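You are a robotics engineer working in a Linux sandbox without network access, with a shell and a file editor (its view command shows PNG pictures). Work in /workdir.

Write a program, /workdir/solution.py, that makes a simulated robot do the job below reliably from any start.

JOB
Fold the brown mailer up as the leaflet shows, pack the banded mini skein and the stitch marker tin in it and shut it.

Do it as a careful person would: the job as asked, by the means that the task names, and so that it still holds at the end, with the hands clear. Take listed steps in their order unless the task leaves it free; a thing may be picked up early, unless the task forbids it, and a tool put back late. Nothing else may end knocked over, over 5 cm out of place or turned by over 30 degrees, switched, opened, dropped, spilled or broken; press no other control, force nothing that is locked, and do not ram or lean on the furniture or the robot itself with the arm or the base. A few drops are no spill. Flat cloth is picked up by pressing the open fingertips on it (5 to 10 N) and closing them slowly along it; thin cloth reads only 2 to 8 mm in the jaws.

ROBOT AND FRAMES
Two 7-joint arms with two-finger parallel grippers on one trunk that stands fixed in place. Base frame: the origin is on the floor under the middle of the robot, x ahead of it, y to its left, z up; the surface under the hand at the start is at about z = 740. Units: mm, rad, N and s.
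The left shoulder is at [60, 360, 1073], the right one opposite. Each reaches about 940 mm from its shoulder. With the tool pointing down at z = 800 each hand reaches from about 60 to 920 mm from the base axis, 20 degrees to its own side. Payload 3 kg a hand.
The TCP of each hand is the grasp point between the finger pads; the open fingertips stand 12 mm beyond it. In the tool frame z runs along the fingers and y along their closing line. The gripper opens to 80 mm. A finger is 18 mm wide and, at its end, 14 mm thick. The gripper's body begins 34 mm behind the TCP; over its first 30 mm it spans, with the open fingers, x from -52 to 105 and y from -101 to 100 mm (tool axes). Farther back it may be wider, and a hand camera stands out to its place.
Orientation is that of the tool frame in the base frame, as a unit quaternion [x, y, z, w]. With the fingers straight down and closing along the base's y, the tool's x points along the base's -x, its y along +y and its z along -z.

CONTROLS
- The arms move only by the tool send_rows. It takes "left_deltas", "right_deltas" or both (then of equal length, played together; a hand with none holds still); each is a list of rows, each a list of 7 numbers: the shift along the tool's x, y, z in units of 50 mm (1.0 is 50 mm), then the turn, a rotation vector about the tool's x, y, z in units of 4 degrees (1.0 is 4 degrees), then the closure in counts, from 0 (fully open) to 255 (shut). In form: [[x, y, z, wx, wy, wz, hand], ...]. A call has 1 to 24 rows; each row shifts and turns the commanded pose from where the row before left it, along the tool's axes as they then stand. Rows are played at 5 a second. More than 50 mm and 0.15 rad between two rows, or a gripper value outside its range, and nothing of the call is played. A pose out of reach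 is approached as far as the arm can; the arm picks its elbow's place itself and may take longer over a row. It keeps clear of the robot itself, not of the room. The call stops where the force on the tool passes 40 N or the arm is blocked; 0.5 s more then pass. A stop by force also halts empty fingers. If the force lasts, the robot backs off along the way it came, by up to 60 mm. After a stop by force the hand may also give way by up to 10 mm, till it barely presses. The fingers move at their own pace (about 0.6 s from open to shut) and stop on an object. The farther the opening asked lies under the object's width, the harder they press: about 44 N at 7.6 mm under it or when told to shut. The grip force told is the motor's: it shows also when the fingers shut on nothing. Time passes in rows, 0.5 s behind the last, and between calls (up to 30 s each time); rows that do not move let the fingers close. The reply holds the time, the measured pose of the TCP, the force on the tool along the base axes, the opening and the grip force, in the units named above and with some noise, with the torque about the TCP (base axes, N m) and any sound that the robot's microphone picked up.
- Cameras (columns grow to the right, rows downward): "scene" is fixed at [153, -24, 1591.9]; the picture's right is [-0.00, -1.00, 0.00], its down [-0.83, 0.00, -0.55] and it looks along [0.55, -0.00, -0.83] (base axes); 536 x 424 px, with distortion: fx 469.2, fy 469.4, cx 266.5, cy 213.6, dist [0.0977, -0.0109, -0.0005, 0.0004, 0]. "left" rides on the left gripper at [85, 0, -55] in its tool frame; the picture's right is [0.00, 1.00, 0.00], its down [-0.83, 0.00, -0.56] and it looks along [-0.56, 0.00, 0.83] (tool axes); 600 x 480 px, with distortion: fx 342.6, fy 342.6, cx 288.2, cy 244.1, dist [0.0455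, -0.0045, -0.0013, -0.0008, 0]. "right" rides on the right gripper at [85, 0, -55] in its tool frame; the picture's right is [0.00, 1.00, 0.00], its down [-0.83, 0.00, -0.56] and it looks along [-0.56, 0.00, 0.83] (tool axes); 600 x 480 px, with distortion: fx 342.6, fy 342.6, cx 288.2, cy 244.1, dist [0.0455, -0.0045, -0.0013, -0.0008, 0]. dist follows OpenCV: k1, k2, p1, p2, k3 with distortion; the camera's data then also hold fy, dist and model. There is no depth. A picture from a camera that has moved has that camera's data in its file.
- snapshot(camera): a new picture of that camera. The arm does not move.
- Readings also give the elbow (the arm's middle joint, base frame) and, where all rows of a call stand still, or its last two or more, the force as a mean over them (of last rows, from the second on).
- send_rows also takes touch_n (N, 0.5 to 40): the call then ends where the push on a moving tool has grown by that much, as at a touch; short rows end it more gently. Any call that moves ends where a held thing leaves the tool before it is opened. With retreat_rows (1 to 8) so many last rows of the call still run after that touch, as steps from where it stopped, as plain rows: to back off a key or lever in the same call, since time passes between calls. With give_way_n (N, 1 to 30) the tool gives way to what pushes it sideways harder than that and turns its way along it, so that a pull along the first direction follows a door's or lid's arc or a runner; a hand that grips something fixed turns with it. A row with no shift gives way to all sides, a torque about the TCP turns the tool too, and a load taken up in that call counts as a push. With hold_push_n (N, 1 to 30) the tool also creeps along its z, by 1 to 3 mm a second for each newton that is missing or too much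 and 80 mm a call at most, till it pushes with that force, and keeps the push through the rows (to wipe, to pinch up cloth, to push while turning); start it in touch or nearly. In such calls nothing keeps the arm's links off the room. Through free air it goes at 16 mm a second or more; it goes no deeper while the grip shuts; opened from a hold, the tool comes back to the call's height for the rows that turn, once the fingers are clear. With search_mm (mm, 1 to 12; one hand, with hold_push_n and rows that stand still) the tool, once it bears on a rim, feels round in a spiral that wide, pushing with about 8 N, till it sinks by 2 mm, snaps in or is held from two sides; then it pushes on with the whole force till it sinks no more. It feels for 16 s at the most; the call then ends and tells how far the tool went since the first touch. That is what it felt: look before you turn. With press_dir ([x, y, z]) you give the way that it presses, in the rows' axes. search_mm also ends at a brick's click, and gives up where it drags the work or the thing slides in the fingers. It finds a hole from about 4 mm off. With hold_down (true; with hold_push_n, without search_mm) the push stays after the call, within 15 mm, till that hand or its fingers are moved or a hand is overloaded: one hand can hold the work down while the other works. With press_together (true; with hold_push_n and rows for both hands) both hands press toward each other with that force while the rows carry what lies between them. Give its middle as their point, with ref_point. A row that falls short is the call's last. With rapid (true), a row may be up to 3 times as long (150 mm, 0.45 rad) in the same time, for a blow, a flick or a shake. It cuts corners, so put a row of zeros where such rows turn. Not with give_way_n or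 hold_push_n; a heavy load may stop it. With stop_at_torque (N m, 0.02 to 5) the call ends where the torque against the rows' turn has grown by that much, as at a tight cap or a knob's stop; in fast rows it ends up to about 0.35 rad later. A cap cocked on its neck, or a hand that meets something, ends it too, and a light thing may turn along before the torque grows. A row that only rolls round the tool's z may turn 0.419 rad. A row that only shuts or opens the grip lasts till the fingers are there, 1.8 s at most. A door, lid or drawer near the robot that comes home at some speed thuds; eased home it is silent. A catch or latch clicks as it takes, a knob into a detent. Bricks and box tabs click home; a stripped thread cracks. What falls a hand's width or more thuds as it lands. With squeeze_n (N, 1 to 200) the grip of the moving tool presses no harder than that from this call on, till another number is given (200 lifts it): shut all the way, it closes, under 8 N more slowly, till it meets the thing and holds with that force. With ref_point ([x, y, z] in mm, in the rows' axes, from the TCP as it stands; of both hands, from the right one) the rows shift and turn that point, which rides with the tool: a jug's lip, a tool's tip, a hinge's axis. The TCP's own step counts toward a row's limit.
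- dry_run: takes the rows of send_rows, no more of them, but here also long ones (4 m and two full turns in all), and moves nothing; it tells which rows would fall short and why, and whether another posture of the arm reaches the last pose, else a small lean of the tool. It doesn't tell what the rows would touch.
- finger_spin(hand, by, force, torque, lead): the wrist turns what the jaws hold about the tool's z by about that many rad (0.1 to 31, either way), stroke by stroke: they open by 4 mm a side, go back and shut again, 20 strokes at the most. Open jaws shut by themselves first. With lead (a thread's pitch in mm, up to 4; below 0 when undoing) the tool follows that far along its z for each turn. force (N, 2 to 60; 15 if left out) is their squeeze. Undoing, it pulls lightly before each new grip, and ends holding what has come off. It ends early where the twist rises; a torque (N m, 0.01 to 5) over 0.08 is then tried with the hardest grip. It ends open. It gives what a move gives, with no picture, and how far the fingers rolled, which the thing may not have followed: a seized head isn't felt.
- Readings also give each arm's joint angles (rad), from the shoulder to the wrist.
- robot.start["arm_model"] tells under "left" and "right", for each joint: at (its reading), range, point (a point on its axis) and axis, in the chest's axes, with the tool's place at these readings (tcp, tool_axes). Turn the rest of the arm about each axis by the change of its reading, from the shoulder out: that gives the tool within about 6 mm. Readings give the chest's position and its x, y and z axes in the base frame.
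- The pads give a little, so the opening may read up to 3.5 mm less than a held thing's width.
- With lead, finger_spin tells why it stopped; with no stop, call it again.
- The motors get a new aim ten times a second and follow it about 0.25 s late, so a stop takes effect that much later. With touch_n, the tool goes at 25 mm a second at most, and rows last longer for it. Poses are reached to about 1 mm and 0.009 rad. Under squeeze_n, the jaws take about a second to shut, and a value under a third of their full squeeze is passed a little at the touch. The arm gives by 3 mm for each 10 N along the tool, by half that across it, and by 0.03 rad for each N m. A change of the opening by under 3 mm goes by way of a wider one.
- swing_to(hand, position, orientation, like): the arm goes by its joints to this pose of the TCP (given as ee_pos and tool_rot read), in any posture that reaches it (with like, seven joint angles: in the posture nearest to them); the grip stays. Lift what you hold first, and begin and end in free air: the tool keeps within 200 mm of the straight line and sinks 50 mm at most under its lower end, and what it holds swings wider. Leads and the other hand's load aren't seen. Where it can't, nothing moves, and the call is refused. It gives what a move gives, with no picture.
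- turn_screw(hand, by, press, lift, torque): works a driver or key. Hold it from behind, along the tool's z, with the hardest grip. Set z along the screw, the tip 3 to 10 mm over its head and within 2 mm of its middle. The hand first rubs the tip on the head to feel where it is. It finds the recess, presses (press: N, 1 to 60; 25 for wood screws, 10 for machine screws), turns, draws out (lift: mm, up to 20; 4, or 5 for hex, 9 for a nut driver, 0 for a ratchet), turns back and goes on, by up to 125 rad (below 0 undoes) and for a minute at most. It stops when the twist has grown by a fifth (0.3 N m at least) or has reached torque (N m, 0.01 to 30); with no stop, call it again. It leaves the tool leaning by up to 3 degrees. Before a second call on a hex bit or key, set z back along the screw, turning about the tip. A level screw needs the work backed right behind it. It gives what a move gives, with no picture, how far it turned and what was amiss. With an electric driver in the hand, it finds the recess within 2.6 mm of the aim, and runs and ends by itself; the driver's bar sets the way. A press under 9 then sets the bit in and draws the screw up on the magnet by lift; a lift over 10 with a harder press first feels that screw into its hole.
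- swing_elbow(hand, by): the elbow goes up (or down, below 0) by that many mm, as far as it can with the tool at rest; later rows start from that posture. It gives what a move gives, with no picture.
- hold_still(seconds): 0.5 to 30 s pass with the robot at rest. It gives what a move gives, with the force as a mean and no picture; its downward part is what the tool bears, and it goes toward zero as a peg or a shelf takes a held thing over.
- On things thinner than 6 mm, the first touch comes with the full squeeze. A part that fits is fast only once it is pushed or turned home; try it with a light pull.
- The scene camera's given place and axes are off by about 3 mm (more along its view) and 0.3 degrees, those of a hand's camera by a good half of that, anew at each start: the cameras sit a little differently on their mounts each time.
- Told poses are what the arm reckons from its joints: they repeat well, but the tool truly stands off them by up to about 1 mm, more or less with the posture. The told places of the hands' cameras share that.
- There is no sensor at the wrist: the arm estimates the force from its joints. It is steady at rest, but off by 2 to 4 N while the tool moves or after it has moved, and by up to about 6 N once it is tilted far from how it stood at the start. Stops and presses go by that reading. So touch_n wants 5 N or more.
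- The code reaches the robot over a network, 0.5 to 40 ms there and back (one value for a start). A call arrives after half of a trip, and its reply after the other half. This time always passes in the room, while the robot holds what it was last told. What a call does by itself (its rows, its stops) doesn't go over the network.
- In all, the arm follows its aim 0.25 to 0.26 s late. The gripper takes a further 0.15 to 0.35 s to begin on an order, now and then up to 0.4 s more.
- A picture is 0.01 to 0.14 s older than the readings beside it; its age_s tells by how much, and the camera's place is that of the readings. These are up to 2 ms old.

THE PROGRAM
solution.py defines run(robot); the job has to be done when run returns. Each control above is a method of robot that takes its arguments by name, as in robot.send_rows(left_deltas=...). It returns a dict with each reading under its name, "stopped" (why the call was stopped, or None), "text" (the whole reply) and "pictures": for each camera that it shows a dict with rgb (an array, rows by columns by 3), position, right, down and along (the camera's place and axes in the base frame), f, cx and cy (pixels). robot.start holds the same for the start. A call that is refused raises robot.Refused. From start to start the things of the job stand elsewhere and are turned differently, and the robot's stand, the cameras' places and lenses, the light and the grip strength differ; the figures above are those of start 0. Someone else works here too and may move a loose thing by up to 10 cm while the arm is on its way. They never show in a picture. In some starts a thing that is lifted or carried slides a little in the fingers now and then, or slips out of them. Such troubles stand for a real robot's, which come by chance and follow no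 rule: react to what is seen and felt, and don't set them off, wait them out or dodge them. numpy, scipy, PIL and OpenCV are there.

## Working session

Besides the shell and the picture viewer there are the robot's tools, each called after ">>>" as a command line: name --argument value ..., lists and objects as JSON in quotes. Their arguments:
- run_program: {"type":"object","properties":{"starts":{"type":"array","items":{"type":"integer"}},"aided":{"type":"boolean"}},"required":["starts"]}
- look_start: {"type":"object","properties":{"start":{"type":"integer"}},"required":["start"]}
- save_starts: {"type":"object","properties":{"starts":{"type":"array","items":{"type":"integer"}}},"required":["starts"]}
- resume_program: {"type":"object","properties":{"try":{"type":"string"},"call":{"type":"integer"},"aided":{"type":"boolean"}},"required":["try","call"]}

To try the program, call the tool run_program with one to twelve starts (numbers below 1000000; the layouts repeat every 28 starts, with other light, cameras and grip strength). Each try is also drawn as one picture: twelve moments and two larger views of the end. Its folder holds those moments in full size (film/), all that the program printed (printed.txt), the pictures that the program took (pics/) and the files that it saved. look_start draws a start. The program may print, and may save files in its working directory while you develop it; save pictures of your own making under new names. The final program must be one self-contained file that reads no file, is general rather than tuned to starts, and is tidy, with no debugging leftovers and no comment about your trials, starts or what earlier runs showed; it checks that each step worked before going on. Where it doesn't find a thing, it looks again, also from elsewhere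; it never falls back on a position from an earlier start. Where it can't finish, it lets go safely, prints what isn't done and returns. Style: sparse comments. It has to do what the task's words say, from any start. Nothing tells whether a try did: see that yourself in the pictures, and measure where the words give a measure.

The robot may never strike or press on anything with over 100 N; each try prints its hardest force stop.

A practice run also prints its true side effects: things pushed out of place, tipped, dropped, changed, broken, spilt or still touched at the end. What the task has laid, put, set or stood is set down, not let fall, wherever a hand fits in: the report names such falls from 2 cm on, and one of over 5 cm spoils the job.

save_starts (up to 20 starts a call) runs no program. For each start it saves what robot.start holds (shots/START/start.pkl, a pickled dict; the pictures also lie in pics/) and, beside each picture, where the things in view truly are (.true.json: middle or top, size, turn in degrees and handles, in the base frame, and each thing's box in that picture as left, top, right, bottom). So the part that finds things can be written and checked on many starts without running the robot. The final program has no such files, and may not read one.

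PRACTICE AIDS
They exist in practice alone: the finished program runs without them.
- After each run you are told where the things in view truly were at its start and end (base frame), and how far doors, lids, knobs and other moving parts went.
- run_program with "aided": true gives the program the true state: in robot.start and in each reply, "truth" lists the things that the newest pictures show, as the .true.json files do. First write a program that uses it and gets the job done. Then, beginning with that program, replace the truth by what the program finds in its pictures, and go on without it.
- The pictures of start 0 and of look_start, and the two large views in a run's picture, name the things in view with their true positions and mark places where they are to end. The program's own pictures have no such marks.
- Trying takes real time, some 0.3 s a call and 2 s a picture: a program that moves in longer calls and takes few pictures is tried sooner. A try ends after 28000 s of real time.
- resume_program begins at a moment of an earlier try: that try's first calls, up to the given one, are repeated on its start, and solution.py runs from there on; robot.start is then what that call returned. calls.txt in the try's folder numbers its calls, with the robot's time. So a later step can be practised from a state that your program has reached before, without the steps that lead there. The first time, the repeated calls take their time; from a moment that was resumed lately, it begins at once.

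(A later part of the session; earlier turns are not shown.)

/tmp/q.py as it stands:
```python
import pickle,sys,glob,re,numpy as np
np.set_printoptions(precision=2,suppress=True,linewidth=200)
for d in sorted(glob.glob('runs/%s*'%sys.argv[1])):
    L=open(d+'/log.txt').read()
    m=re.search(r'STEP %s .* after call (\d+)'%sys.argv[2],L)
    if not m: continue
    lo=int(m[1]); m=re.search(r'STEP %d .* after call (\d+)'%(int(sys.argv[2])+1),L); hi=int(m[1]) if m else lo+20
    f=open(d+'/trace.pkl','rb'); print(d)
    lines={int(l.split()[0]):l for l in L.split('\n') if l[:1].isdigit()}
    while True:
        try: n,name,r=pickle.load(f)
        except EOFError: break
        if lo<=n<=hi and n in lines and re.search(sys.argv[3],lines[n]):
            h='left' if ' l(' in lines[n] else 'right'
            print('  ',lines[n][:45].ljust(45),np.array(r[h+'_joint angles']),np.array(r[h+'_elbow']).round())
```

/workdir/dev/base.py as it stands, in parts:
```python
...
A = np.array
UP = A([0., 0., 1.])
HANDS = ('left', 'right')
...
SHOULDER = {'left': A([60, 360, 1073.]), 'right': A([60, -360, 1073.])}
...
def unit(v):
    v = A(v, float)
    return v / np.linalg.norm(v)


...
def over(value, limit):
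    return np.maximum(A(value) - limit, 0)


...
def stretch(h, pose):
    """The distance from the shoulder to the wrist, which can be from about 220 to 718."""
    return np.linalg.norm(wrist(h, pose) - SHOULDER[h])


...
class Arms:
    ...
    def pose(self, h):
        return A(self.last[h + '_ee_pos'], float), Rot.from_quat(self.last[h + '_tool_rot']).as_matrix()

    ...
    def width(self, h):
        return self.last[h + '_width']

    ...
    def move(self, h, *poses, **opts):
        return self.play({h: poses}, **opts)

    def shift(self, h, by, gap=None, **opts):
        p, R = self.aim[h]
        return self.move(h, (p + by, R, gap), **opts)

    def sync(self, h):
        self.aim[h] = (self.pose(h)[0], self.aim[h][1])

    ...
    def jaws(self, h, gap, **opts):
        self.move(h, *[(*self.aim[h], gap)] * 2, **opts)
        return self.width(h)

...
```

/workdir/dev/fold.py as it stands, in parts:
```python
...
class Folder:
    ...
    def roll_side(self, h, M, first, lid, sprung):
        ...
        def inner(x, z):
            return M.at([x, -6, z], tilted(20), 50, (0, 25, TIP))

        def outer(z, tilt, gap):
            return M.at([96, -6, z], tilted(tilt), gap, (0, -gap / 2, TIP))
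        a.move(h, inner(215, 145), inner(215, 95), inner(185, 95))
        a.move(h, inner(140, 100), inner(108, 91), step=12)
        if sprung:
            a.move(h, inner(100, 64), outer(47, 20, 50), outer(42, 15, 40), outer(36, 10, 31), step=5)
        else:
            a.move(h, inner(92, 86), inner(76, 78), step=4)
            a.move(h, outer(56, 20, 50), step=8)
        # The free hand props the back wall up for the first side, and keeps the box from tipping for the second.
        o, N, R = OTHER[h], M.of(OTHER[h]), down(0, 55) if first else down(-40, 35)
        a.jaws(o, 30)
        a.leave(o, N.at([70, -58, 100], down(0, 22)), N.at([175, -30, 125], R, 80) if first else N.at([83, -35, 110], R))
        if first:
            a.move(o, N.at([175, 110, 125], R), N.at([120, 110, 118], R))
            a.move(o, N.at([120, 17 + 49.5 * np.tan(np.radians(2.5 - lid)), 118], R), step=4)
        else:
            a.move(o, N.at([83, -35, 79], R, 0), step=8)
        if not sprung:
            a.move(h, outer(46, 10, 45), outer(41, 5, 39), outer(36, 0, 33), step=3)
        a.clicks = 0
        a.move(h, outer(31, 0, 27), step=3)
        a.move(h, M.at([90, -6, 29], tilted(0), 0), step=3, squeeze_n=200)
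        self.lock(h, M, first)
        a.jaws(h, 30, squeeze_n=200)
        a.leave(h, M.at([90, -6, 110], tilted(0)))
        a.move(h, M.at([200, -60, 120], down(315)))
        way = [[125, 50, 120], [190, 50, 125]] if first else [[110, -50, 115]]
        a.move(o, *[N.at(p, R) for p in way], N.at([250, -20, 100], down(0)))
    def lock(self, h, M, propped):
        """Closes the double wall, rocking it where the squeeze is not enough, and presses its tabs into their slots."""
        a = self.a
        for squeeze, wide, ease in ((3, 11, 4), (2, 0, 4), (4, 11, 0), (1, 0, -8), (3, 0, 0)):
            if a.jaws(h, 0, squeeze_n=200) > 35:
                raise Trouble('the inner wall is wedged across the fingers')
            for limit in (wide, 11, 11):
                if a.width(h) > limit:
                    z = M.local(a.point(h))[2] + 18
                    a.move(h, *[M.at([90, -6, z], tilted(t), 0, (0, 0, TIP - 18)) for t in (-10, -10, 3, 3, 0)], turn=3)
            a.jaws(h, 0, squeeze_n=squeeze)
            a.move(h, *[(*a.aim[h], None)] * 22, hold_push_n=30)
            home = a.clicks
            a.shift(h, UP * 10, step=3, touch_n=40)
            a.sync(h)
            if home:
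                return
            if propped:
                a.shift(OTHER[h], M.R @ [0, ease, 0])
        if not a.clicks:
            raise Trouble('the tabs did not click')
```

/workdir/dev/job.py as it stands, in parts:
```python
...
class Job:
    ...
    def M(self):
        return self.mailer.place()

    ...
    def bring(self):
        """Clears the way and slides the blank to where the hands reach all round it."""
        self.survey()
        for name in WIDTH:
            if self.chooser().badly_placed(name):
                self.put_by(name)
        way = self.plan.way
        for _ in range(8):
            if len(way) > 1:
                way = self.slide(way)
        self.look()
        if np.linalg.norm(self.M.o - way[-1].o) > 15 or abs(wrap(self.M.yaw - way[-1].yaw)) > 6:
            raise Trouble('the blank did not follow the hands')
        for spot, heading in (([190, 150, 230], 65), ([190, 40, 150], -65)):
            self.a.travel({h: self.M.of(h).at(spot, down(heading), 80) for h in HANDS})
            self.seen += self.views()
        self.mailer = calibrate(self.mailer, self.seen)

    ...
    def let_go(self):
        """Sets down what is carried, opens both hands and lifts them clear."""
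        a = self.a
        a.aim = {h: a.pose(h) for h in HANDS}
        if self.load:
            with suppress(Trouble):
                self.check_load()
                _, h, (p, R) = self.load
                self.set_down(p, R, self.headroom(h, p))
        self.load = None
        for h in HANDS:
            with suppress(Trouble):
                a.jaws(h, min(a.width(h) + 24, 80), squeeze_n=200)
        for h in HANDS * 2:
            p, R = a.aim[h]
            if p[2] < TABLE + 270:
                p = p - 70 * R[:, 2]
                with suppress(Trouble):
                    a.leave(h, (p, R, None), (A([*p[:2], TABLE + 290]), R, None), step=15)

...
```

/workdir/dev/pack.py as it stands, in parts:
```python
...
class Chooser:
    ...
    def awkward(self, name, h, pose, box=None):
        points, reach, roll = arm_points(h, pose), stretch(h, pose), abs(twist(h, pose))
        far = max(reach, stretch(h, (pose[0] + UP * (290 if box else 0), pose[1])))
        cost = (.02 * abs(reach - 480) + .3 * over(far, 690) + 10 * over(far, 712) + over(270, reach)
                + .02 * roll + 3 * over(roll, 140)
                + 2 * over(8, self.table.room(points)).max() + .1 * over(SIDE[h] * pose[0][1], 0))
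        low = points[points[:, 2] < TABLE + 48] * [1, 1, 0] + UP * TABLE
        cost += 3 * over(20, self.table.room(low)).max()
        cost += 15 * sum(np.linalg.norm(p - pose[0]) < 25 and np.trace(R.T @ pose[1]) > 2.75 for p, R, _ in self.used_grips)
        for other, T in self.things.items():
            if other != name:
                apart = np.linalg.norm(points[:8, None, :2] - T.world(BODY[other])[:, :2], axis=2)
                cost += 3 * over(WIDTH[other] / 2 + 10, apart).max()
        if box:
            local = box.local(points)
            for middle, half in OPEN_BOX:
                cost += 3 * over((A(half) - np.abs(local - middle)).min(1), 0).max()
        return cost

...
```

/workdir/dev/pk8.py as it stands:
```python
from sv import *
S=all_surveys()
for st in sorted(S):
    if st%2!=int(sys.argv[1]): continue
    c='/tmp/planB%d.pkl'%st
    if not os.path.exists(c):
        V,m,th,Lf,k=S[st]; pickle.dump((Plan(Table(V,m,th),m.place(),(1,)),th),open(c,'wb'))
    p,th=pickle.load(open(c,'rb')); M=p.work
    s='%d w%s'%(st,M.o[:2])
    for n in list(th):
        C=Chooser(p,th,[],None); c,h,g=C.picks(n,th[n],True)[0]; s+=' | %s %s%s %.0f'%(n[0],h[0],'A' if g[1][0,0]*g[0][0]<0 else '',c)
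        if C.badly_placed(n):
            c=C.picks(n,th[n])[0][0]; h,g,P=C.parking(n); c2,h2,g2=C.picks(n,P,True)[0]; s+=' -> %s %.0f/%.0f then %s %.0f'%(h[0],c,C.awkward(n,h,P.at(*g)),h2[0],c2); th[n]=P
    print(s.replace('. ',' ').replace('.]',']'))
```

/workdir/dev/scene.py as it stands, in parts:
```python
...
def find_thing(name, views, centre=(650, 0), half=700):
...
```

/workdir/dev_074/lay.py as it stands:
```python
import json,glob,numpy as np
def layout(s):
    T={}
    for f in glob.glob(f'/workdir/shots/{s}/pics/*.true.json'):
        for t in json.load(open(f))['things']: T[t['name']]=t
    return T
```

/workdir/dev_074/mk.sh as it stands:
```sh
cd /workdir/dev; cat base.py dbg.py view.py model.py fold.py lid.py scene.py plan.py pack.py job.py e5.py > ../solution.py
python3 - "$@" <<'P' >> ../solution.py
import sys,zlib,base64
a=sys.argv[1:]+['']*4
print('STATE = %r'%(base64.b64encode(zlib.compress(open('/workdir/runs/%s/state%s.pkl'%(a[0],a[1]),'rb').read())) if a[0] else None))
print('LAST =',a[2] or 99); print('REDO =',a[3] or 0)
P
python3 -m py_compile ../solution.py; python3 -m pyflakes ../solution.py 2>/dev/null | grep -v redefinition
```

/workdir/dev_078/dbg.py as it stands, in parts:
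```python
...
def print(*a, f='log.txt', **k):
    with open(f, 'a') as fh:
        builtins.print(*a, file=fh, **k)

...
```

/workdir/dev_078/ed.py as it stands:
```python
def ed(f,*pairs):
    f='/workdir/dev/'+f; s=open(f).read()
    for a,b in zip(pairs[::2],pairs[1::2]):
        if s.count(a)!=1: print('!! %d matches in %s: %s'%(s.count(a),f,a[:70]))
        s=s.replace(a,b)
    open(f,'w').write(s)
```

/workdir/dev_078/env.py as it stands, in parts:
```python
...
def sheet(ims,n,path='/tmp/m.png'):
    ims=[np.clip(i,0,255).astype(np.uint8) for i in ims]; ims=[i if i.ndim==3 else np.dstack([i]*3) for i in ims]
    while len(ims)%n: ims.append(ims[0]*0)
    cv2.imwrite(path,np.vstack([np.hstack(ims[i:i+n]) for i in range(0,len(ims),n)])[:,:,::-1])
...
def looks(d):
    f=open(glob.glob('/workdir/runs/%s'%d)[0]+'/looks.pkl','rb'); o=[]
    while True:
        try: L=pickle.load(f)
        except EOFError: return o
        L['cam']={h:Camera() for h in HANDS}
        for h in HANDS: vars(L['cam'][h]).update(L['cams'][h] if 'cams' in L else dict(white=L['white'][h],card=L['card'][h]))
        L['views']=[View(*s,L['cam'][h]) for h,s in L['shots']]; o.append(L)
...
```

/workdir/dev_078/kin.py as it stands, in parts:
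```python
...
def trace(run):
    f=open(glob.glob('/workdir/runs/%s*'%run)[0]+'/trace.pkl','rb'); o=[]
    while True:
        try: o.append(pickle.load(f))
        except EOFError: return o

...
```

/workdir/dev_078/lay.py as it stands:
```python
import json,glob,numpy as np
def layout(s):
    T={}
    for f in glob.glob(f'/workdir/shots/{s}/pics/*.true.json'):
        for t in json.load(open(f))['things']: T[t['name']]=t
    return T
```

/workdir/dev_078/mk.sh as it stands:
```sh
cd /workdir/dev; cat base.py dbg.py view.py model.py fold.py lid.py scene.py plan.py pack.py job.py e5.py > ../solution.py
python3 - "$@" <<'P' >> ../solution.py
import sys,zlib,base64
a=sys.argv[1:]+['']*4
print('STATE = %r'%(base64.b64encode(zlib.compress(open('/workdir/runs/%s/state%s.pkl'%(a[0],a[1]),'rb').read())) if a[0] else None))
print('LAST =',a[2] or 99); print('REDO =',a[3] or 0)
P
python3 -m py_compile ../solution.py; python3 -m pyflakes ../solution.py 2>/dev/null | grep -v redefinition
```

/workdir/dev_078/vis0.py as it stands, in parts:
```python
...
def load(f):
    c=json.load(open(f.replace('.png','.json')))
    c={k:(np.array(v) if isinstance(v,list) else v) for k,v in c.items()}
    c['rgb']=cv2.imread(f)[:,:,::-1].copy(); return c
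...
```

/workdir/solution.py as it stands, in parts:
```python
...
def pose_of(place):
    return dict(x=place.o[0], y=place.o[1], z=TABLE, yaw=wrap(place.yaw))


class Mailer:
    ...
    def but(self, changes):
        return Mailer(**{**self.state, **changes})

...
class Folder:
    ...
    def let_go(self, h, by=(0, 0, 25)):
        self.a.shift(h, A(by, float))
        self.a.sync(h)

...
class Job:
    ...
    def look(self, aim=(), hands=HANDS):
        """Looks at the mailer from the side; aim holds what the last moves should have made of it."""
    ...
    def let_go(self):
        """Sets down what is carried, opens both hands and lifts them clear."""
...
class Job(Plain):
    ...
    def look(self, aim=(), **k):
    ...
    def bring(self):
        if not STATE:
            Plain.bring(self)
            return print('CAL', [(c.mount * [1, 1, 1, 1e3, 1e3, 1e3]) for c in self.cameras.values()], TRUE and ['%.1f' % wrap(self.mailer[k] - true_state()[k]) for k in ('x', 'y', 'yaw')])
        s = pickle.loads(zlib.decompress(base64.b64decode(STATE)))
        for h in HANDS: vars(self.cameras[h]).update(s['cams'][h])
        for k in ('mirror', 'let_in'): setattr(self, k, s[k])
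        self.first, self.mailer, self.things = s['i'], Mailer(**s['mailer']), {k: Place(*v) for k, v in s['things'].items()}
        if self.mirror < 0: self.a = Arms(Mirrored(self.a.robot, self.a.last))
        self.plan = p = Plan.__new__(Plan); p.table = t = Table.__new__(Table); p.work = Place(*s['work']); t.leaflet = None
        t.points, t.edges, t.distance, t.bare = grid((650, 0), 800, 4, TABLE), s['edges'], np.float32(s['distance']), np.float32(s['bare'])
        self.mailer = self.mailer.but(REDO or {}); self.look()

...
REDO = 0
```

```bash
cd /workdir; grep -v DRIFT runs/086_start888723/log.txt | sed -n '/STEP 7/,/STEP 8/p' | grep -v -E "let_go|overview|LOOK" | cut -c1-200; python3 /tmp/q.py 086_start888723 7 'take' | head; python3 /tmp/q.py 086_start260492 7 'pack|set_down' | head -6;  python3 /tmp/q.py 086_start485524 7 'pack|set_down' | head -6
```

```text
STEP 7 packing the skein after call 242
243 472s stand r(304 -651 290.1)w79.5  
245 478s take l(562 254 61.2)w79.5  
Hitch: the skein was moved
250 487s stand l(463 48 270.5)w79.5 r(409 -324 271.1)w79.5  
255 492s stand r(304 -651 289.7)w79.5  
257 498s take l(466 271 121.2)w79.5  
Hitch: the skein was moved
262 507s stand l(464 48 270.4)w79.5 r(409 -324 269.8)w79.5  
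268 513s stand r(303 -652 289.5)w79.5  
270 518s take l(428 300 120.8)w79.5  
272 520s take l(425 300 36.3)w48.5  
273 521s take l(427 300 21.3)w48.5  left hand out of reach, approached as far as the arm can: row 7 (row 7: joint 6 at its end (1 is at the shoulder); short by 5.0 mm
Hitch: out of reach: row 7 (row 7: joint 6 at its end (1 is at the shoulder); short by 5.0 mm and 0.0 rad)
277 530s stand l(409 274 259.5)w79.5 r(328 -579 285.7)w79.5  left hand out of reach, approached as far as the arm can: row 3 (row 3: joint 5, 6 at its end (1 is at the shoulder); short by 29.
280 540s stand l(462 47 270.0)w79.5 r(409 -324 269.7)w79.5  
291 553s stand l(463 47 270.1)w79.5 r(409 -324 269.9)w79.5  
296 558s stand r(304 -651 290.4)w79.5  
298 566s take l(422 303 61.2)w79.5  
300 567s take l(419 300 36.9)w48.5  
301 570s take l(420 300 6.1)w48.5  
302 573s take l(420 300 6.3)w14.4  
ASTRAY skein 3
304 574s take l(420 300 21.2)w14.4  
305 580s pack l(513 57 162.8)w14.4  
306 583s stand r(408 -324 269.9)w79.5  
309 586s stand r(434 -426 290.0)w79.5  
311 591s pack l(517 -154 94.6)w14.4  
312 593s set_down l(517 -154 94.7)w14.4  
313 595s set_down l(517 -154 70.2)w14.4  
314 597s set_down l(517 -154 70.2)w25.2  
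315 598s set_down l(517 -154 70.1)w41.1  
316 598s set_down l(516 -154 93.9)w41.1  
317 601s pack l(438 34 267.6)w41.1  
319 604s stand l(463 49 270.7)w79.9 r(409 -324 270.0)w79.5  
STEP 8 packing the tin after call 323
runs/086_start888723
   245 478s take l(562 254 61.2)w79.5            [ 0.2   0.51 -0.02  2.03  0.1   0.98  0.12] [ 283.  315. 1308.]
   257 498s take l(466 271 121.2)w79.5           [-1.44 -0.1   1.67  2.9  -0.14 -0.15  0.35] [ 136.  311. 1387.]
   270 518s take l(428 300 120.8)w79.5           [ 0.26 -0.07  0.    3.03  0.28 -0.21 -0.13] [ 120.  344. 1394.]
   272 520s take l(425 300 36.3)w48.5            [ 0.24  0.37 -0.05  2.95  0.03 -0.56  0.07] [ 246.  319. 1338.]
   273 521s take l(427 300 21.3)w48.5  left hand [ 0.23  0.43 -0.04  2.92  0.02 -0.58  0.07] [ 262.  317. 1326.]
   298 566s take l(422 303 61.2)w79.5            [-0.47  0.23  0.45  2.62 -2.54  0.07 -0.76] [ 204.  393. 1364.]
   300 567s take l(419 300 36.9)w48.5            [-0.48  0.31  0.47  2.61 -2.57  0.15 -0.74] [ 225.  404. 1352.]
   301 570s take l(420 300 6.1)w48.5             [-0.48  0.42  0.47  2.58 -2.62  0.23 -0.72] [ 252.  419. 1331.]
   302 573s take l(420 300 6.3)w14.4             [-0.48  0.42  0.47  2.58 -2.62  0.23 -0.72] [ 251.  419. 1331.]
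runs/086_start260492
   256 506s pack l(482 420 162.2)w16.2           [-0.81 -0.12  0.67  2.66  0.31  0.56 -1.49] [ 115.  344. 1394.]
   257 507s pack l(454 370 162.8)w16.2           [-0.69 -0.22  0.7   2.73  0.26  0.6  -2.09] [  89.  315. 1395.]
   263 522s pack l(517 177 95.3)w16.4            [-1.39 -0.76  2.05  2.66  0.1  -0.18 -0.98] [  88.  107. 1277.]
   264 524s set_down l(517 177 95.2)w16.4        [-1.39 -0.76  2.05  2.66  0.1  -0.18 -0.98] [  88.  107. 1277.]
   265 526s set_down l(517 176 70.2)w16.4        [-1.46 -0.81  2.13  2.63  0.1  -0.23 -0.94] [ 101.   95. 1259.]
runs/086_start485524
   273 527s pack l(453 313 162.9)w16.1           [ 0.05 -0.17  0.07  2.73  0.02  0.58 -1.78] [  88.  352. 1398.]
   279 542s pack l(514 119 95.4)w16.1            [ 0.12  0.31  0.46  2.41 -1.66  0.68  0.26] [ 223.  304. 1351.]
   280 544s set_down l(514 119 95.4)w16.1        [ 0.12  0.31  0.46  2.41 -1.66  0.68  0.26] [ 222.  304. 1351.]
   281 547s set_down l(514 119 70.7)w16.1        [ 0.14  0.39  0.44  2.38 -1.72  0.7   0.33] [ 242.  299. 1337.]
   282 548s set_down l(514 119 70.6)w22.1        [ 0.14  0.39  0.44  2.38 -1.72  0.7   0.33] [ 242.  299. 1337.]
```

```bash
cd /workdir; python3 - <<'E'
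import pickle,numpy as np
np.set_printoptions(precision=2,suppress=True)
f=open('/workdir/runs/086_start333490/trace.pkl','rb')
while True:
    try: n,name,r=pickle.load(f)
    except EOFError: break
    if (48<n<63 or 77<n<83) and 'left_ee_pos' in r: print(n,name,r['left_ee_pos'],np.array(r['left_joint angles']))
E
grep -v DRIFT runs/086_start333490/log.txt | sed -n '/STEP 4/,/STEP 5/p' | head -13 | cut -c1-150;  for d in runs/079* runs/080* runs/086*; do echo -n "$(sed -n '/STEP 4/,/STEP 5/p' $d/log.txt | grep LOOK | sed -E 's/.*left inner ([-0-9]+) right inner ([-0-9]+)/\1,\2/' | tr '\n' '>') "; done
```

```text
49 send_rows [539.4, 345.2, 811.2] [ 0.06  0.32 -0.03  2.46  0.02  0.37 -1.21]
50 send_rows [368.3, 372.8, 1021.4] [-0.03 -0.68 -0.14  2.83  0.19  1.06 -1.9 ]
51 swing_to [368.5, 372.7, 1021.4] [-0.03 -0.68 -0.14  2.83  0.19  1.06 -1.89]
52 swing_to [367.4, 372.3, 1021.4] [ 0.09 -0.7  -0.27  2.83  0.1   1.05 -1.82]
55 send_rows [425.3, 402.6, 981.8] [ 0.19 -0.44 -0.32  2.75 -0.18  0.82 -2.33]
58 send_rows [321.9, 363.8, 902.6] [-0.93 -1.25  1.29  3.03  1.25  1.28 -0.9 ]
61 send_rows [557.5, 331.6, 872.3] [-1.68 -1.13  1.69  2.29  1.29  1.21 -0.92]
62 send_rows [642.9, 249.4, 756.1] [-2.   -1.11  2.14  1.92  1.24  0.92 -0.17]
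78 swing_to [368.7, 373.2, 1024.5] [ 0.09 -0.71 -0.27  2.83  0.09  1.05 -1.81]
81 send_rows [554.2, 328.3, 872.2] [ 0.07  0.19 -0.    2.42 -0.01  0.54 -0.1 ]
82 send_rows [638.7, 246.5, 755.9] [ 0.24  0.66 -0.04  2.02  0.06  0.46  0.5 ]
STEP 4 lifting the sides after call 180
181 361s start_sides l(426 375 99.9)w0.0 r(495 -120 100.9)w0.0  
182 362s buckle l(447 377 3.6)w0.0 r(515 -117 4.4)w0.0  
183 367s feel_table r(515 -117 -5.7)w0.0  
184 369s feel_table r(514 -117 0.7)w0.0  
185 372s feel_table l(447 378 -0.1)w0.0  touch
186 373s feel_table l(447 377 1.4)w0.0  
187 376s buckle l(448 368 0.0)F(-1 8 2)w0.0 r(514 -109 1.2)F(0 -6 1)w0.0  
188 380s buckle r(516 -117 7.0)w0.0  
189 383s buckle l(447 370 0.0)F(-2 11 2)w0.0 r(514 -106 7.0)F(2 -12 2)w0.0  
190 387s buckle l(447 377 6.3)w0.0  
191 388s buckle l(445 381 44.9)w0.0 r(516 -120 46.3)w0.0  
192 390s stand l(410 317 270.0)w79.9 r(464 -70 271.0)w79.9  
11,11> 12,13> 12,16> 15,14> 12,13> 12,17> 13,14> 12,17> 13,12> 13,14> 14,15> 12,12> 15,15> 14,14> 15,14> 14,15> 14,14> 10,14>15,15> 11,16> 15,13> 10,13> 15,16> 
```

```bash
cd /workdir/dev; python3 - <<'E'
from ed import ed
ed('fold.py','''            a.move(h, *[(*a.aim[h], None)] * 22, hold_push_n=30)
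            home = a.clicks
            a.shift(h, UP * 10, step=3, touch_n=40)
            a.sync(h)
            if home:
                return
''','''            with suppress(Trouble):
                a.move(h, *[(*a.aim[h], None)] * 22, hold_push_n=30)
                home = a.clicks
                a.shift(h, UP * 10, step=3, touch_n=40)
                a.sync(h)
                if home:
                    return
''')
ed('job.py','''                a.jaws(h, min(a.width(h) + 24, 80), squeeze_n=200)
''','''                a.jaws(h, min(a.width(h) + 24, 80), squeeze_n=200)
                a.shift(h, -10 * a.aim[h][1][:, 2])
                a.jaws(h, 80)
''','''([190, 40, 150], -65)''','''([190, 40 + over(410, self.M.o[0]), 150], -65)''')
ed('pack.py','''        cost = (.02 * abs(reach - 480) + .3 * over(far, 690) + 10 * over(far, 712) + over(270, reach)
''','''        near = 270 + 230 * over(pose[1][:, 2] @ unit((pose[0] - SHOULDER[h]) * [1, 1, 0]), 0)
        cost = (.02 * abs(reach - 480) + .3 * over(far, 690) + 10 * over(far, 712) + over(near, reach)
''')
E
cp /tmp/after /tmp/before; (python3 pk8.py 0 > /tmp/a0 & python3 pk8.py 1 > /tmp/a1; wait); cat /tmp/a0 /tmp/a1 | sort -n > /tmp/after; diff /tmp/before /tmp/after
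cd ..; python3 - <<'E'
exec(open('/workdir/dev/env.py').read())
ims=[]
for L in looks('086_start888723'):
    if L['kind']=='other' and len(L['views'])==1 and L['shots'][0][0]=='left':
        v=L['views'][0]; T=find_thing('skein',[v],(480,280),200); print(v.eye, T and (T.o,T.yaw)); ims.append(cv2.resize(v.rgb,None,fx=.6,fy=.6))
sheet(ims[:3],3)
E
```

```text
4,5c4,5
< 3 w[ 500 -150] | s l 10 | t r 159 -> r 1/3 then r 3
< 4 w[ 500 -110] | s r 84 -> r 8/1 then r 6 | t l 2 -> l 2/1 then l 1
---
> 3 w[ 500 -150] | s lA 17 | t r 159 -> r 1/3 then r 3
> 4 w[ 500 -110] | s r 115 -> r 8/1 then r 6 | t l 2 -> l 2/1 then l 1
11c11
< 10 w[ 480 -130] | s r 12 | t r 3 -> r 2/3 then r 2
---
> 10 w[ 480 -130] | s r 30 -> r 3/2 then r 7 | t r 3 -> r 2/4 then r 3
22c22
< 21 w[ 500 -170] | s r 10 | t l 63 -> r 2/4 then l 5
---
> 21 w[ 500 -170] | s r 74 -> r 3/3 then r 8 | t l 63 -> r 2/4 then l 5
[507.6 254.1 893.4] (array([502., 270., 757.]), 178)
[362.8 275.  890.7] (array([464., 296., 757.]), 174)
[325.1 310.2 890. ] (array([461., 297., 757.]), 174)
[473.3 296.8 893.4] (array([455., 296., 757.]), 174)
[471.7 293.9 838.7] (array([452., 296., 757.]), 176)
```

View /tmp/m.png

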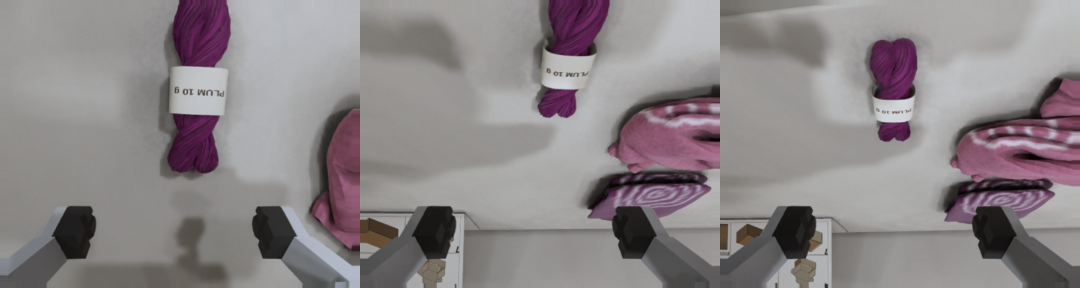

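```bash
cd /workdir; python3 - <<'E'
exec(open('/workdir/dev/env.py').read())
o=[]
for d in sorted(glob.glob('runs/0[6-8]*')):
    if not os.path.exists(d+'/trace.pkl'): continue
    L=open(d+'/log.txt').read(); lines={int(l.split()[0]):l for l in L.split('\n') if l[:1].isdigit() and ' take ' in l}
    if not lines: continue
    T=trace(d[5:]); last=-9
    for n,l in lines.items():
        h='left' if ' l(' in l else 'right'; r=T[n]; p=A(r[h+'_ee_pos']); R=Rot.from_quat(r[h+'_tool_rot']).as_matrix()
        if p[2]>780 or n<last+5: continue
        last=n; out=R[:,2]@unit((p-SHOULDER[h])*[1,1,0]); s=stretch(h,(p,R))
        if s<420 and out>.1: o.append((round(out,2),round(s),r[h+'_joint angles'][4],r[h+'_joint angles'][5],d[5:]))
for x in sorted(o,key=lambda x:x[1]): print(*x)
E
```

```text
0.36 252 0.016 -0.576 086_start888723
0.37 255 -2.62 0.234 086_start888723
0.35 261 0.017 -0.574 077_start110967
0.37 296 2.381 0.229 080_start559545
0.38 297 2.386 0.225 065_start21
0.37 298 2.374 0.218 062_start21
0.22 300 1.768 0.436 082_start332342
0.37 324 -2.114 0.4 074_start110967
0.37 324 -2.126 0.387 077_start110967
0.38 386 0.019 -0.312 078_start794722
0.35 415 1.508 -0.04 065_start23
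```

```bash
cd /workdir/dev; sed -i 's/near = 270 + 230 \*/near = 270 + 100 */' pack.py; (python3 pk8.py 0 > /tmp/a0 & python3 pk8.py 1 > /tmp/a1; wait); cat /tmp/a0 /tmp/a1 | sort -n > /tmp/after; diff /tmp/before /tmp/after; sh mk.sh 086_start333490 5 6; python3 - <<'E'
s=open('/workdir/solution.py').read()
s=s.replace("self.mailer = self.mailer.but(REDO or {}); self.look()","self.mailer = self.mailer.but(pose_of(p.work)); self.let_go(); self.look(dict.fromkeys(('back', 'right outer', 'right top', 'right inner'), 90))")
open('/workdir/solution.py','w').write(s)
E
```

```text
5c5
< 4 w[ 500 -110] | s r 84 -> r 8/1 then r 6 | t l 2 -> l 2/1 then l 1
---
> 4 w[ 500 -110] | s r 115 -> r 8/1 then r 6 | t l 2 -> l 2/1 then l 1
22c22
< 21 w[ 500 -170] | s r 10 | t l 63 -> r 2/4 then l 5
---
> 21 w[ 500 -170] | s r 26 | t l 63 -> r 2/4 then l 5
```

>>> resume_program --try "086_start333490" --call 235 --aided true

```text
start 333490: the program ran to its end; ended at 825 s after 189 calls; force stops 1, the hardest at 40 N; side effects: none; picture: runs/087_start333490/film.png
truly, at the start (base frame, mm): brown mailer middle [411.0, 291.0, 741.0], turned -53.0 degrees; banded mini skein middle [412.0, 589.0, 752.0], turned -20.0 degrees; brown mailer inside top [414.0, 294.0, 743.0], turned -53.0 degrees; stitch marker tin middle [389.0, 12.0, 749.0], turned 51.0 degrees; brown mailer right inner wall middle [531.0, 132.0, 741.0], turned to 0.0 degrees (shut 90.0, open 0.0); brown mailer right wall top middle [509.0, 160.0, 741.0], turned to 0.0 degrees (shut 90.0, open 0.0); brown mailer right outer wall middle [487.0, 190.0, 741.0], turned to -0.0 degrees (shut 90.0, open 0.0); brown mailer right front ear middle [411.0, 149.0, 741.0], turned to -0.0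 degrees (shut 90.0, open 0.0); brown mailer right back ear middle [548.0, 252.0, 741.0], turned to 0.0 degrees (shut 90.0, open 0.0); mailer leaflet middle [792.0, 218.0, 873.0], turned -91.0 degrees; brown mailer left inner wall middle [290.0, 451.0, 741.0], turned to 0.0 degrees (shut 90.0, open 0.0); brown mailer left back ear middle [411.0, 434.0, 741.0], turned to 0.0 degrees (shut 90.0, open 0.0); brown mailer left lid wing middle [485.0, 481.0, 741.0], turned to 0.0 degrees (shut 90.0, open 0.0); brown mailer left wall top middle [312.0, 422.0, 741.0], turned to 0.0 degrees (shut 90.0, open 0.0); brown mailer left outer wall middle [334.0, 393.0, 741.0], turned to -0.0 degrees (shut 90.0, open 0.0); brown mailer right lid wing middle [613.0, 310.0, 741.0], turned to 0.0 degrees (shut 90.0, open 0.0)
truly, at the end (base frame, mm): brown mailer middle [482.0, 119.0, 741.0], turned -82.0 degrees; banded mini skein middle [412.0, 589.0, 752.0], turned -20.0 degrees; brown mailer inside top [486.0, 120.0, 743.0], turned -82.0 degrees; stitch marker tin middle [709.0, 492.0, 749.0], turned 51.0 degrees; brown mailer right lid wing middle [553.0, 22.0, 861.0], turned to 1.0 degrees (shut 90.0, open 0.0); brown mailer left lid wing middle [522.0, 233.0, 861.0], turned to 1.1 degrees (shut 90.0, open 0.0); brown mailer tuck flap middle [534.0, 127.0, 942.0], turned to 15.5 degrees (shut 90.0, open 0.0); brown mailer left inner wall middle [467.0, 222.0, 812.0], turned to 72.2 degrees (shut 90.0, open 0.0); brown mailer left wall top middle [462.0, 253.0, 798.0], turned to 35.7 degrees (shut 90.0, open 0.0); brown mailer right wall top middle [495.0, 30.0, 809.0], turned to 88.4 degrees (shut 90.0, open 0.0); brown mailer lid middle [538.0, 127.0, 861.0], turned to -4.4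 degrees (shut 90.0, open 0.0); brown mailer right front ear middle [466.0, 26.0, 774.0], turned to 89.5 degrees (shut 90.0, open 0.0); brown mailer right outer wall middle [496.0, 27.0, 775.0], turned to 89.6 degrees (shut 90.0, open 0.0); brown mailer right inner wall middle [495.0, 34.0, 776.0], turned to 91.0 degrees (shut 90.0, open 0.0); brown mailer left outer wall middle [465.0, 232.0, 768.0], turned to 51.6 degrees (shut 90.0, open 0.0); brown mailer left front ear middle [439.0, 204.0, 774.0], turned to 89.6 degrees (shut 90.0, open 0.0)
truly, parts that move: brown mailer right inner wall turns from 90 (shut) to 0 (open) degrees: 0 at the start, -0.1 to 130.1 on the way, 91 at the end; brown mailer right wall top turns from 90 (shut) to 0 (open) degrees: 0 at the start, -3.9 to 90.1 on the way, 88.4 at the end; brown mailer right outer wall turns from 90 (shut) to 0 (open) degrees: -0 at the start, -0.1 to 90.5 on the way, 89.6 at the end; brown mailer right front ear turns from 90 (shut) to 0 (open) degrees: -0 at the start, -39.8 to 157.9 on the way, 89.5 at the end; brown mailer right back ear turns from 90 (shut) to 0 (open) degrees: 0 at the start, -0.7 to 139.5 on the way, 89.5 at the end; brown mailer left inner wall turns from 90 (shut) to 0 (open) degrees: 0 at the start, 0 to 129.5 on the way, 72.2 at the end; brown mailer left back ear turns from 90 (shut) to 0 (open) degrees: 0 at the start, -0.7 to 141.4 on the way, 87.2 at the end; brown mailer left lid wing turns from 90 (shut) to 0 (open) degrees: 0 at the start, 0 to 4.2 on the way, 1.1 at the end
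Hitch: out of reach: row 20 (row 20: the arm would meet the other arm; short by 5.0 mm and 0.052 rad)
Hitch: out of reach: row 20 (row 20: the arm would meet the other arm; short by 5.0 mm and 0.052 rad)
Hitch: out of reach: row 20 (row 20: the arm would meet the other arm; short by 5.0 mm and 0.052 rad)
Hitch: out of reach: row 20 (row 20: the arm would meet the other arm; short by 5.0 mm and 0.052 rad)
Hitch: out of reach: row 20 (row 20: the arm would meet the other arm; short by 5.0 mm and 0.052 rad)
Hitch: out of reach: row 20 (row 20: the arm would meet the other arm; short by 5.0 mm and 0.052 rad)
Not done: locking the second side and all that follows it (it failed six times).
```

```bash
cd /workdir; grep -v DRIFT runs/087_start333490/log.txt | head -12 | cut -c1-170; grep -v DRIFT runs/087_start333490/log.txt | sed -n '/STEP 6/,$p' | head -8 | cut -c1-170;  python3 - <<'E'
exec(open('/workdir/dev/env.py').read())
np.set_printoptions(precision=2)
T=trace('087_start333490')
n=next(n for n,r in T.items() if 'would meet' in r['text'])
for k in range(n-7,n+1):
    r=T[k]
    if 'left_ee_pos' in r: print(k,*[(A(r[h+'_ee_pos']).round(),A(r[h+'_joint angles'])) for h in HANDS])
E
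```

```text
1 471s let_go r(119 26 118.3)w79.9 F=90 B=86 lfe=90 lbe=90 rfe=92 rbe=81 lo=90 lt=67 li=113 rw=3 |M 480 129 742 y-82 t0|S 412 589 752 y-20 t0|T 709 492 749 y51 t0 
2 472s let_go r(127 28 123.5)w79.9  
3 473s let_go r(127 28 123.6)w79.9  
4 474s let_go l(-89 -6 26.9)w33.3 lt=57 li=107  
5 475s let_go l(-80 -6 35.6)w33.5 lid=-3 lo=88 lt=48 li=101 |M 477 139 743 y-84 t1 
6 477s let_go l(-81 -6 35.4)w79.8 lbe=84 lo=63 lt=35 li=72  
7 480s let_go r(186 40 283.2)w79.9 B=76 lbe=82 lo=59 |M 475 131 742 y-85 t0 
8 484s let_go l(-92 6 277.5)w79.8 B=72 tuck=16 lo=52 |M 470 126 741 y-82 t0 
10 488s stand l(-198 -33 270.0)w79.8 r(193 -33 270.1)w79.9 ri=14  
LOOK  1.0 0.8 0.3 right top 59(35) right inner 55(72)
STEP 5 locking the first side after call 14
15 496s hold_front l(-44 -53 39.2)w35.7 lt=38 li=78  
STEP 6 locking the second side after call 58
59 585s hold_front r(45 -52 37.9)w36.1  
60 586s hold_front r(45 -54 37.9)w2.7 |M 482 131 742 y-82 t0 
61 587s hold_front r(45 -53 38.0)w2.7 |M 479 130 742 y-82 t0 
62 590s roll_side l(-207 -5 85.1)w50.0  
63 592s roll_side l(-132 -6 81.9)w50.0  
64 597s roll_side l(-80 -7 48.2)F(-8 2 5)w31.1 lfe=92 lbe=90 lo=90 lt=43 li=90 |M 481 128 741 y-83 t0 left hand out of reach, approached as far as the arm can: row 20 (ro
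Hitch: out of reach: row 20 (row 20: the arm would meet the other arm; short by 5.0 mm and 0.052 rad)
59 (array([ 409.,  320., 1022.]), array([-0.05, -0.61,  0.07,  2.81,  0.37,  0.88, -1.43])) (array([436.,  74., 789.]), array([ 0.67,  0.55,  0.21,  2.19,  0.85,  0.25, -1.68]))
60 (array([ 409.,  320., 1022.]), array([-0.05, -0.61,  0.07,  2.81,  0.37,  0.88, -1.43])) (array([436.,  74., 789.]), array([ 0.67,  0.55,  0.21,  2.19,  0.85,  0.25, -1.68]))
61 (array([ 409.,  320., 1022.]), array([-0.05, -0.61,  0.07,  2.81,  0.37,  0.88, -1.43])) (array([433.,  74., 789.]), array([ 0.67,  0.55,  0.21,  2.19,  0.85,  0.25, -1.68]))
62 (array([444., 340., 836.]), array([-0.13,  0.07,  0.16,  2.72,  0.87,  0.43, -0.64])) (array([433.,  74., 789.]), array([ 0.67,  0.55,  0.21,  2.19,  0.85,  0.25, -1.68]))
63 (array([455., 264., 833.]), array([-0.02,  0.12,  0.27,  2.68,  0.95,  0.36, -0.52])) (array([433.,  74., 789.]), array([ 0.67,  0.55,  0.21,  2.19,  0.85,  0.25, -1.68]))
64 (array([464., 209., 800.]), array([ 0.57,  0.28, -0.14,  2.57,  1.07,  0.29, -0.46])) (array([434.,  72., 789.]), array([ 0.67,  0.54,  0.21,  2.2 ,  0.85,  0.24, -1.68]))
```

```bash
cd /workdir/dev; python3 - <<'E'
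from ed import ed
ed('fold.py','outer(47, 20, 50), outer(42, 15, 40), outer(36, 10, 31), step=5)','outer(47, 20, 50), outer(42, 18, 41), outer(37, 17, 33), step=5)',
'''        if not sprung:
            a.move(h, outer(46, 10, 45), outer(41, 5, 39), outer(36, 0, 33), step=3)
''','''        stages = [(36, 10, 31)] if sprung else [(46, 10, 45), (41, 5, 39), (36, 0, 33)]
        a.move(h, *[outer(*stage) for stage in stages], step=3)
''')
E
sh mk.sh 087_start333490 6 6; grep -n "" ../runs/087_start333490/calls.txt | sed -n '1,3p;$p' | cut -c1-150
```

```text
1:1 3.7 s send_rows
2:2 3.8 s snapshot
3:3 3.8 s snapshot
424:424 824.9 s send_rows
```

```bash
cd /workdir; ls dev runs | tail -60; wc -l solution.py
```

```text
068_start25
069_start14
070_start14
071_start0
071_start1
071_start2
071_start24
071_start25
071_start6
071_start7
071_start8
072_start7
073_start7
074_start110967
074_start126056
074_start236851
074_start525035
074_start60678
074_start703580
074_start738883
074_start780319
075_start236851
076_start110967
077_start110967
078_start126056
078_start236851
078_start334073
078_start54698
078_start781797
078_start794722
078_start80672
078_start86850
079_start157928
079_start233621
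079_start285532
079_start617272
079_start678058
079_start745035
079_start769362
079_start786197
080_start215100
080_start332342
080_start362102
080_start558758
080_start559545
080_start61174
081_start332342
082_start332342
083_start558758
084_start558758
085_start558758
086_start113760
086_start159999
086_start260492
086_start333490
086_start485524
086_start536057
086_start627845
086_start888723
087_start333490
1766 solution.py
```

>>> resume_program --try "087_start333490" --call 293 --aided true

```text
start 333490: the program ran to its end; ended at 630 s after 30 calls; force stops 1, the hardest at 40 N; side effects: none; picture: runs/088_start333490/film.png
truly, at the start (base frame, mm): brown mailer middle [411.0, 291.0, 741.0], turned -53.0 degrees; banded mini skein middle [412.0, 589.0, 752.0], turned -20.0 degrees; brown mailer inside top [414.0, 294.0, 743.0], turned -53.0 degrees; stitch marker tin middle [389.0, 12.0, 749.0], turned 51.0 degrees; brown mailer right inner wall middle [531.0, 132.0, 741.0], turned to 0.0 degrees (shut 90.0, open 0.0); brown mailer right wall top middle [509.0, 160.0, 741.0], turned to 0.0 degrees (shut 90.0, open 0.0); brown mailer right outer wall middle [487.0, 190.0, 741.0], turned to -0.0 degrees (shut 90.0, open 0.0); brown mailer right front ear middle [411.0, 149.0, 741.0], turned to -0.0 degrees (shut 90.0, open 0.0); brown mailer right back ear middle [548.0, 252.0, 741.0], turned to 0.0 degrees (shut 90.0, open 0.0); mailer leaflet middle [792.0, 218.0, 873.0], turned -91.0 degrees; brown mailer left inner wall middle [290.0, 451.0, 741.0], turned to 0.0 degrees (shut 90.0, open 0.0); brown mailer left back ear middle [411.0, 434.0, 741.0], turned to 0.0 degrees (shut 90.0, open 0.0); brown mailer left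 lid wing middle [485.0, 481.0, 741.0], turned to 0.0 degrees (shut 90.0, open 0.0); brown mailer left wall top middle [312.0, 422.0, 741.0], turned to 0.0 degrees (shut 90.0, open 0.0); brown mailer left outer wall middle [334.0, 393.0, 741.0], turned to -0.0 degrees (shut 90.0, open 0.0); brown mailer right lid wing middle [613.0, 310.0, 741.0], turned to 0.0 degrees (shut 90.0, open 0.0)
truly, at the end (base frame, mm): brown mailer middle [482.0, 129.0, 741.0], turned -82.0 degrees; banded mini skein middle [412.0, 589.0, 752.0], turned -20.0 degrees; brown mailer inside top [486.0, 130.0, 743.0], turned -82.0 degrees; stitch marker tin middle [709.0, 492.0, 749.0], turned 51.0 degrees; brown mailer right lid wing middle [551.0, 31.0, 861.0], turned to 1.2 degrees (shut 90.0, open 0.0); brown mailer left lid wing middle [520.0, 243.0, 861.0], turned to 1.3 degrees (shut 90.0, open 0.0); brown mailer tuck flap middle [532.0, 136.0, 942.0], turned to 16.1 degrees (shut 90.0, open 0.0); brown mailer right wall top middle [495.0, 40.0, 809.0], turned to 88.9 degrees (shut 90.0, open 0.0); brown mailer left wall top middle [469.0, 218.0, 809.0], turned to 88.9 degrees (shut 90.0, open 0.0); brown mailer right front ear middle [465.0, 35.0, 774.0], turned to 89.5 degrees (shut 90.0, open 0.0); brown mailer right outer wall middle [495.0, 36.0, 775.0], turned to 89.6 degrees (shut 90.0, open 0.0); brown mailer left front ear middle [439.0, 214.0, 774.0], turned to 89.5 degrees (shut 90.0, open 0.0); brown mailer left outer wall middle [468.0, 221.0, 775.0], turned to 89.6 degrees (shut 90.0, open 0.0); brown mailer right inner wall middle [494.0, 43.0, 776.0], turned to 90.5 degrees (shut 90.0, open 0.0); brown mailer lid middle [536.0, 137.0, 861.0], turned to -3.9 degrees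 (shut 90.0, open 0.0); brown mailer left inner wall middle [469.0, 214.0, 776.0], turned to 90.5 degrees (shut 90.0, open 0.0)
truly, parts that move: brown mailer right inner wall turns from 90 (shut) to 0 (open) degrees: 0 at the start, 0 to 130.1 on the way, 90.5 at the end; brown mailer right wall top turns from 90 (shut) to 0 (open) degrees: 0 at the start, -3.9 to 90.1 on the way, 88.9 at the end; brown mailer right outer wall turns from 90 (shut) to 0 (open) degrees: -0 at the start, -0 to 90.5 on the way, 89.6 at the end; brown mailer right front ear turns from 90 (shut) to 0 (open) degrees: -0 at the start, -0 to 94.3 on the way, 89.5 at the end; brown mailer right back ear turns from 90 (shut) to 0 (open) degrees: 0 at the start, 0 to 92.1 on the way, 89.5 at the end; brown mailer left inner wall turns from 90 (shut) to 0 (open) degrees: 0 at the start, 0 to 121.1 on the way, 90.5 at the end; brown mailer left back ear turns from 90 (shut) to 0 (open) degrees: 0 at the start, 0 to 90 on the way, 89.5 at the end; brown mailer left lid wing turns from 90 (shut) to 0 (open) degrees: 0 at the start, 0 to 4.2 on the way, 1.3 at the end
The mailer is folded, packed and shut.
```

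```bash
cd /workdir; grep -v DRIFT runs/088_start333490/log.txt | cut -c1-220 | tail -60; ls runs/088_start333490
```

```text
1 582s stand l(-195 -44 269.7)w79.9 r(195 -46 270.2)w79.9 lid=-3 tuck=16 lfe=89 rfe=90 lo=48 lt=35 li=72 ro=90 rt=89 ri=90 |M 481 131 741 y-82 t0|S 412 589 752 y-20 t0|T 709 492 749 y51 t0 
4 0s pic lbe=84  
LOOK  1.4 0.2 0.2 right top 59(35) right inner 55(72)
STEP 6 locking the second side after call 5
6 588s hold_front r(45 -53 37.7)w36.1 F=91 B=87 rbe=90  
7 589s hold_front r(45 -54 37.5)w2.7  
8 590s hold_front r(46 -54 37.5)w2.7  
9 593s roll_side l(-208 -6 85.0)w50.0  
10 595s roll_side l(-130 -6 81.5)w50.0  
11 601s roll_side l(-80 -6 40.9)w32.8 B=91 lfe=92 lbe=90 lo=90 lt=45 li=95  
12 602s roll_side r(44 -55 37.5)w29.5 lo=88 |M 481 129 741 y-82 t0 
13 604s roll_side r(81 -36 110.1)w29.5  
14 605s roll_side r(80 -36 78.9)w0.0  
15 607s roll_side l(-85 -7 38.2)w21.8 lfe=90 lt=48 li=111 |M 482 125 742 y-82 t0 
16 608s roll_side l(-83 -6 30.1)w27.2 lt=50 li=107 |M 481 129 742 y-82 t0 
17 610s roll_side l(-91 -8 28.1)w9.2 lo=90 lt=58 li=121  
18 610s lock l(-91 -8 28.1)w8.7  
19 612s lock l(-91 -8 28.1)w9.2  
20 617s lock l(-90 -6 23.2)F(-4 -6 31)w10.6 lt=90 li=91  heard: click, click
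21 618s lock l(-90 -7 23.4)w9.7  
22 620s roll_side l(-90 -7 23.6)w29.5  
23 621s roll_side l(-92 -9 109.7)w29.5  
24 623s roll_side l(-202 -63 119.2)w29.5  
25 625s roll_side r(249 -22 100.4)w0.0  
26 627s stand l(-197 -45 269.9)w79.9 r(194 -46 270.6)w79.5  
LOOK  1.3 1.4 -0.1 
The mailer is folded, packed and shut.
calls.txt
film
film.png
log.txt
looks.pkl
pics
printed.txt
solution.py
state6.pkl
trace.pkl
```

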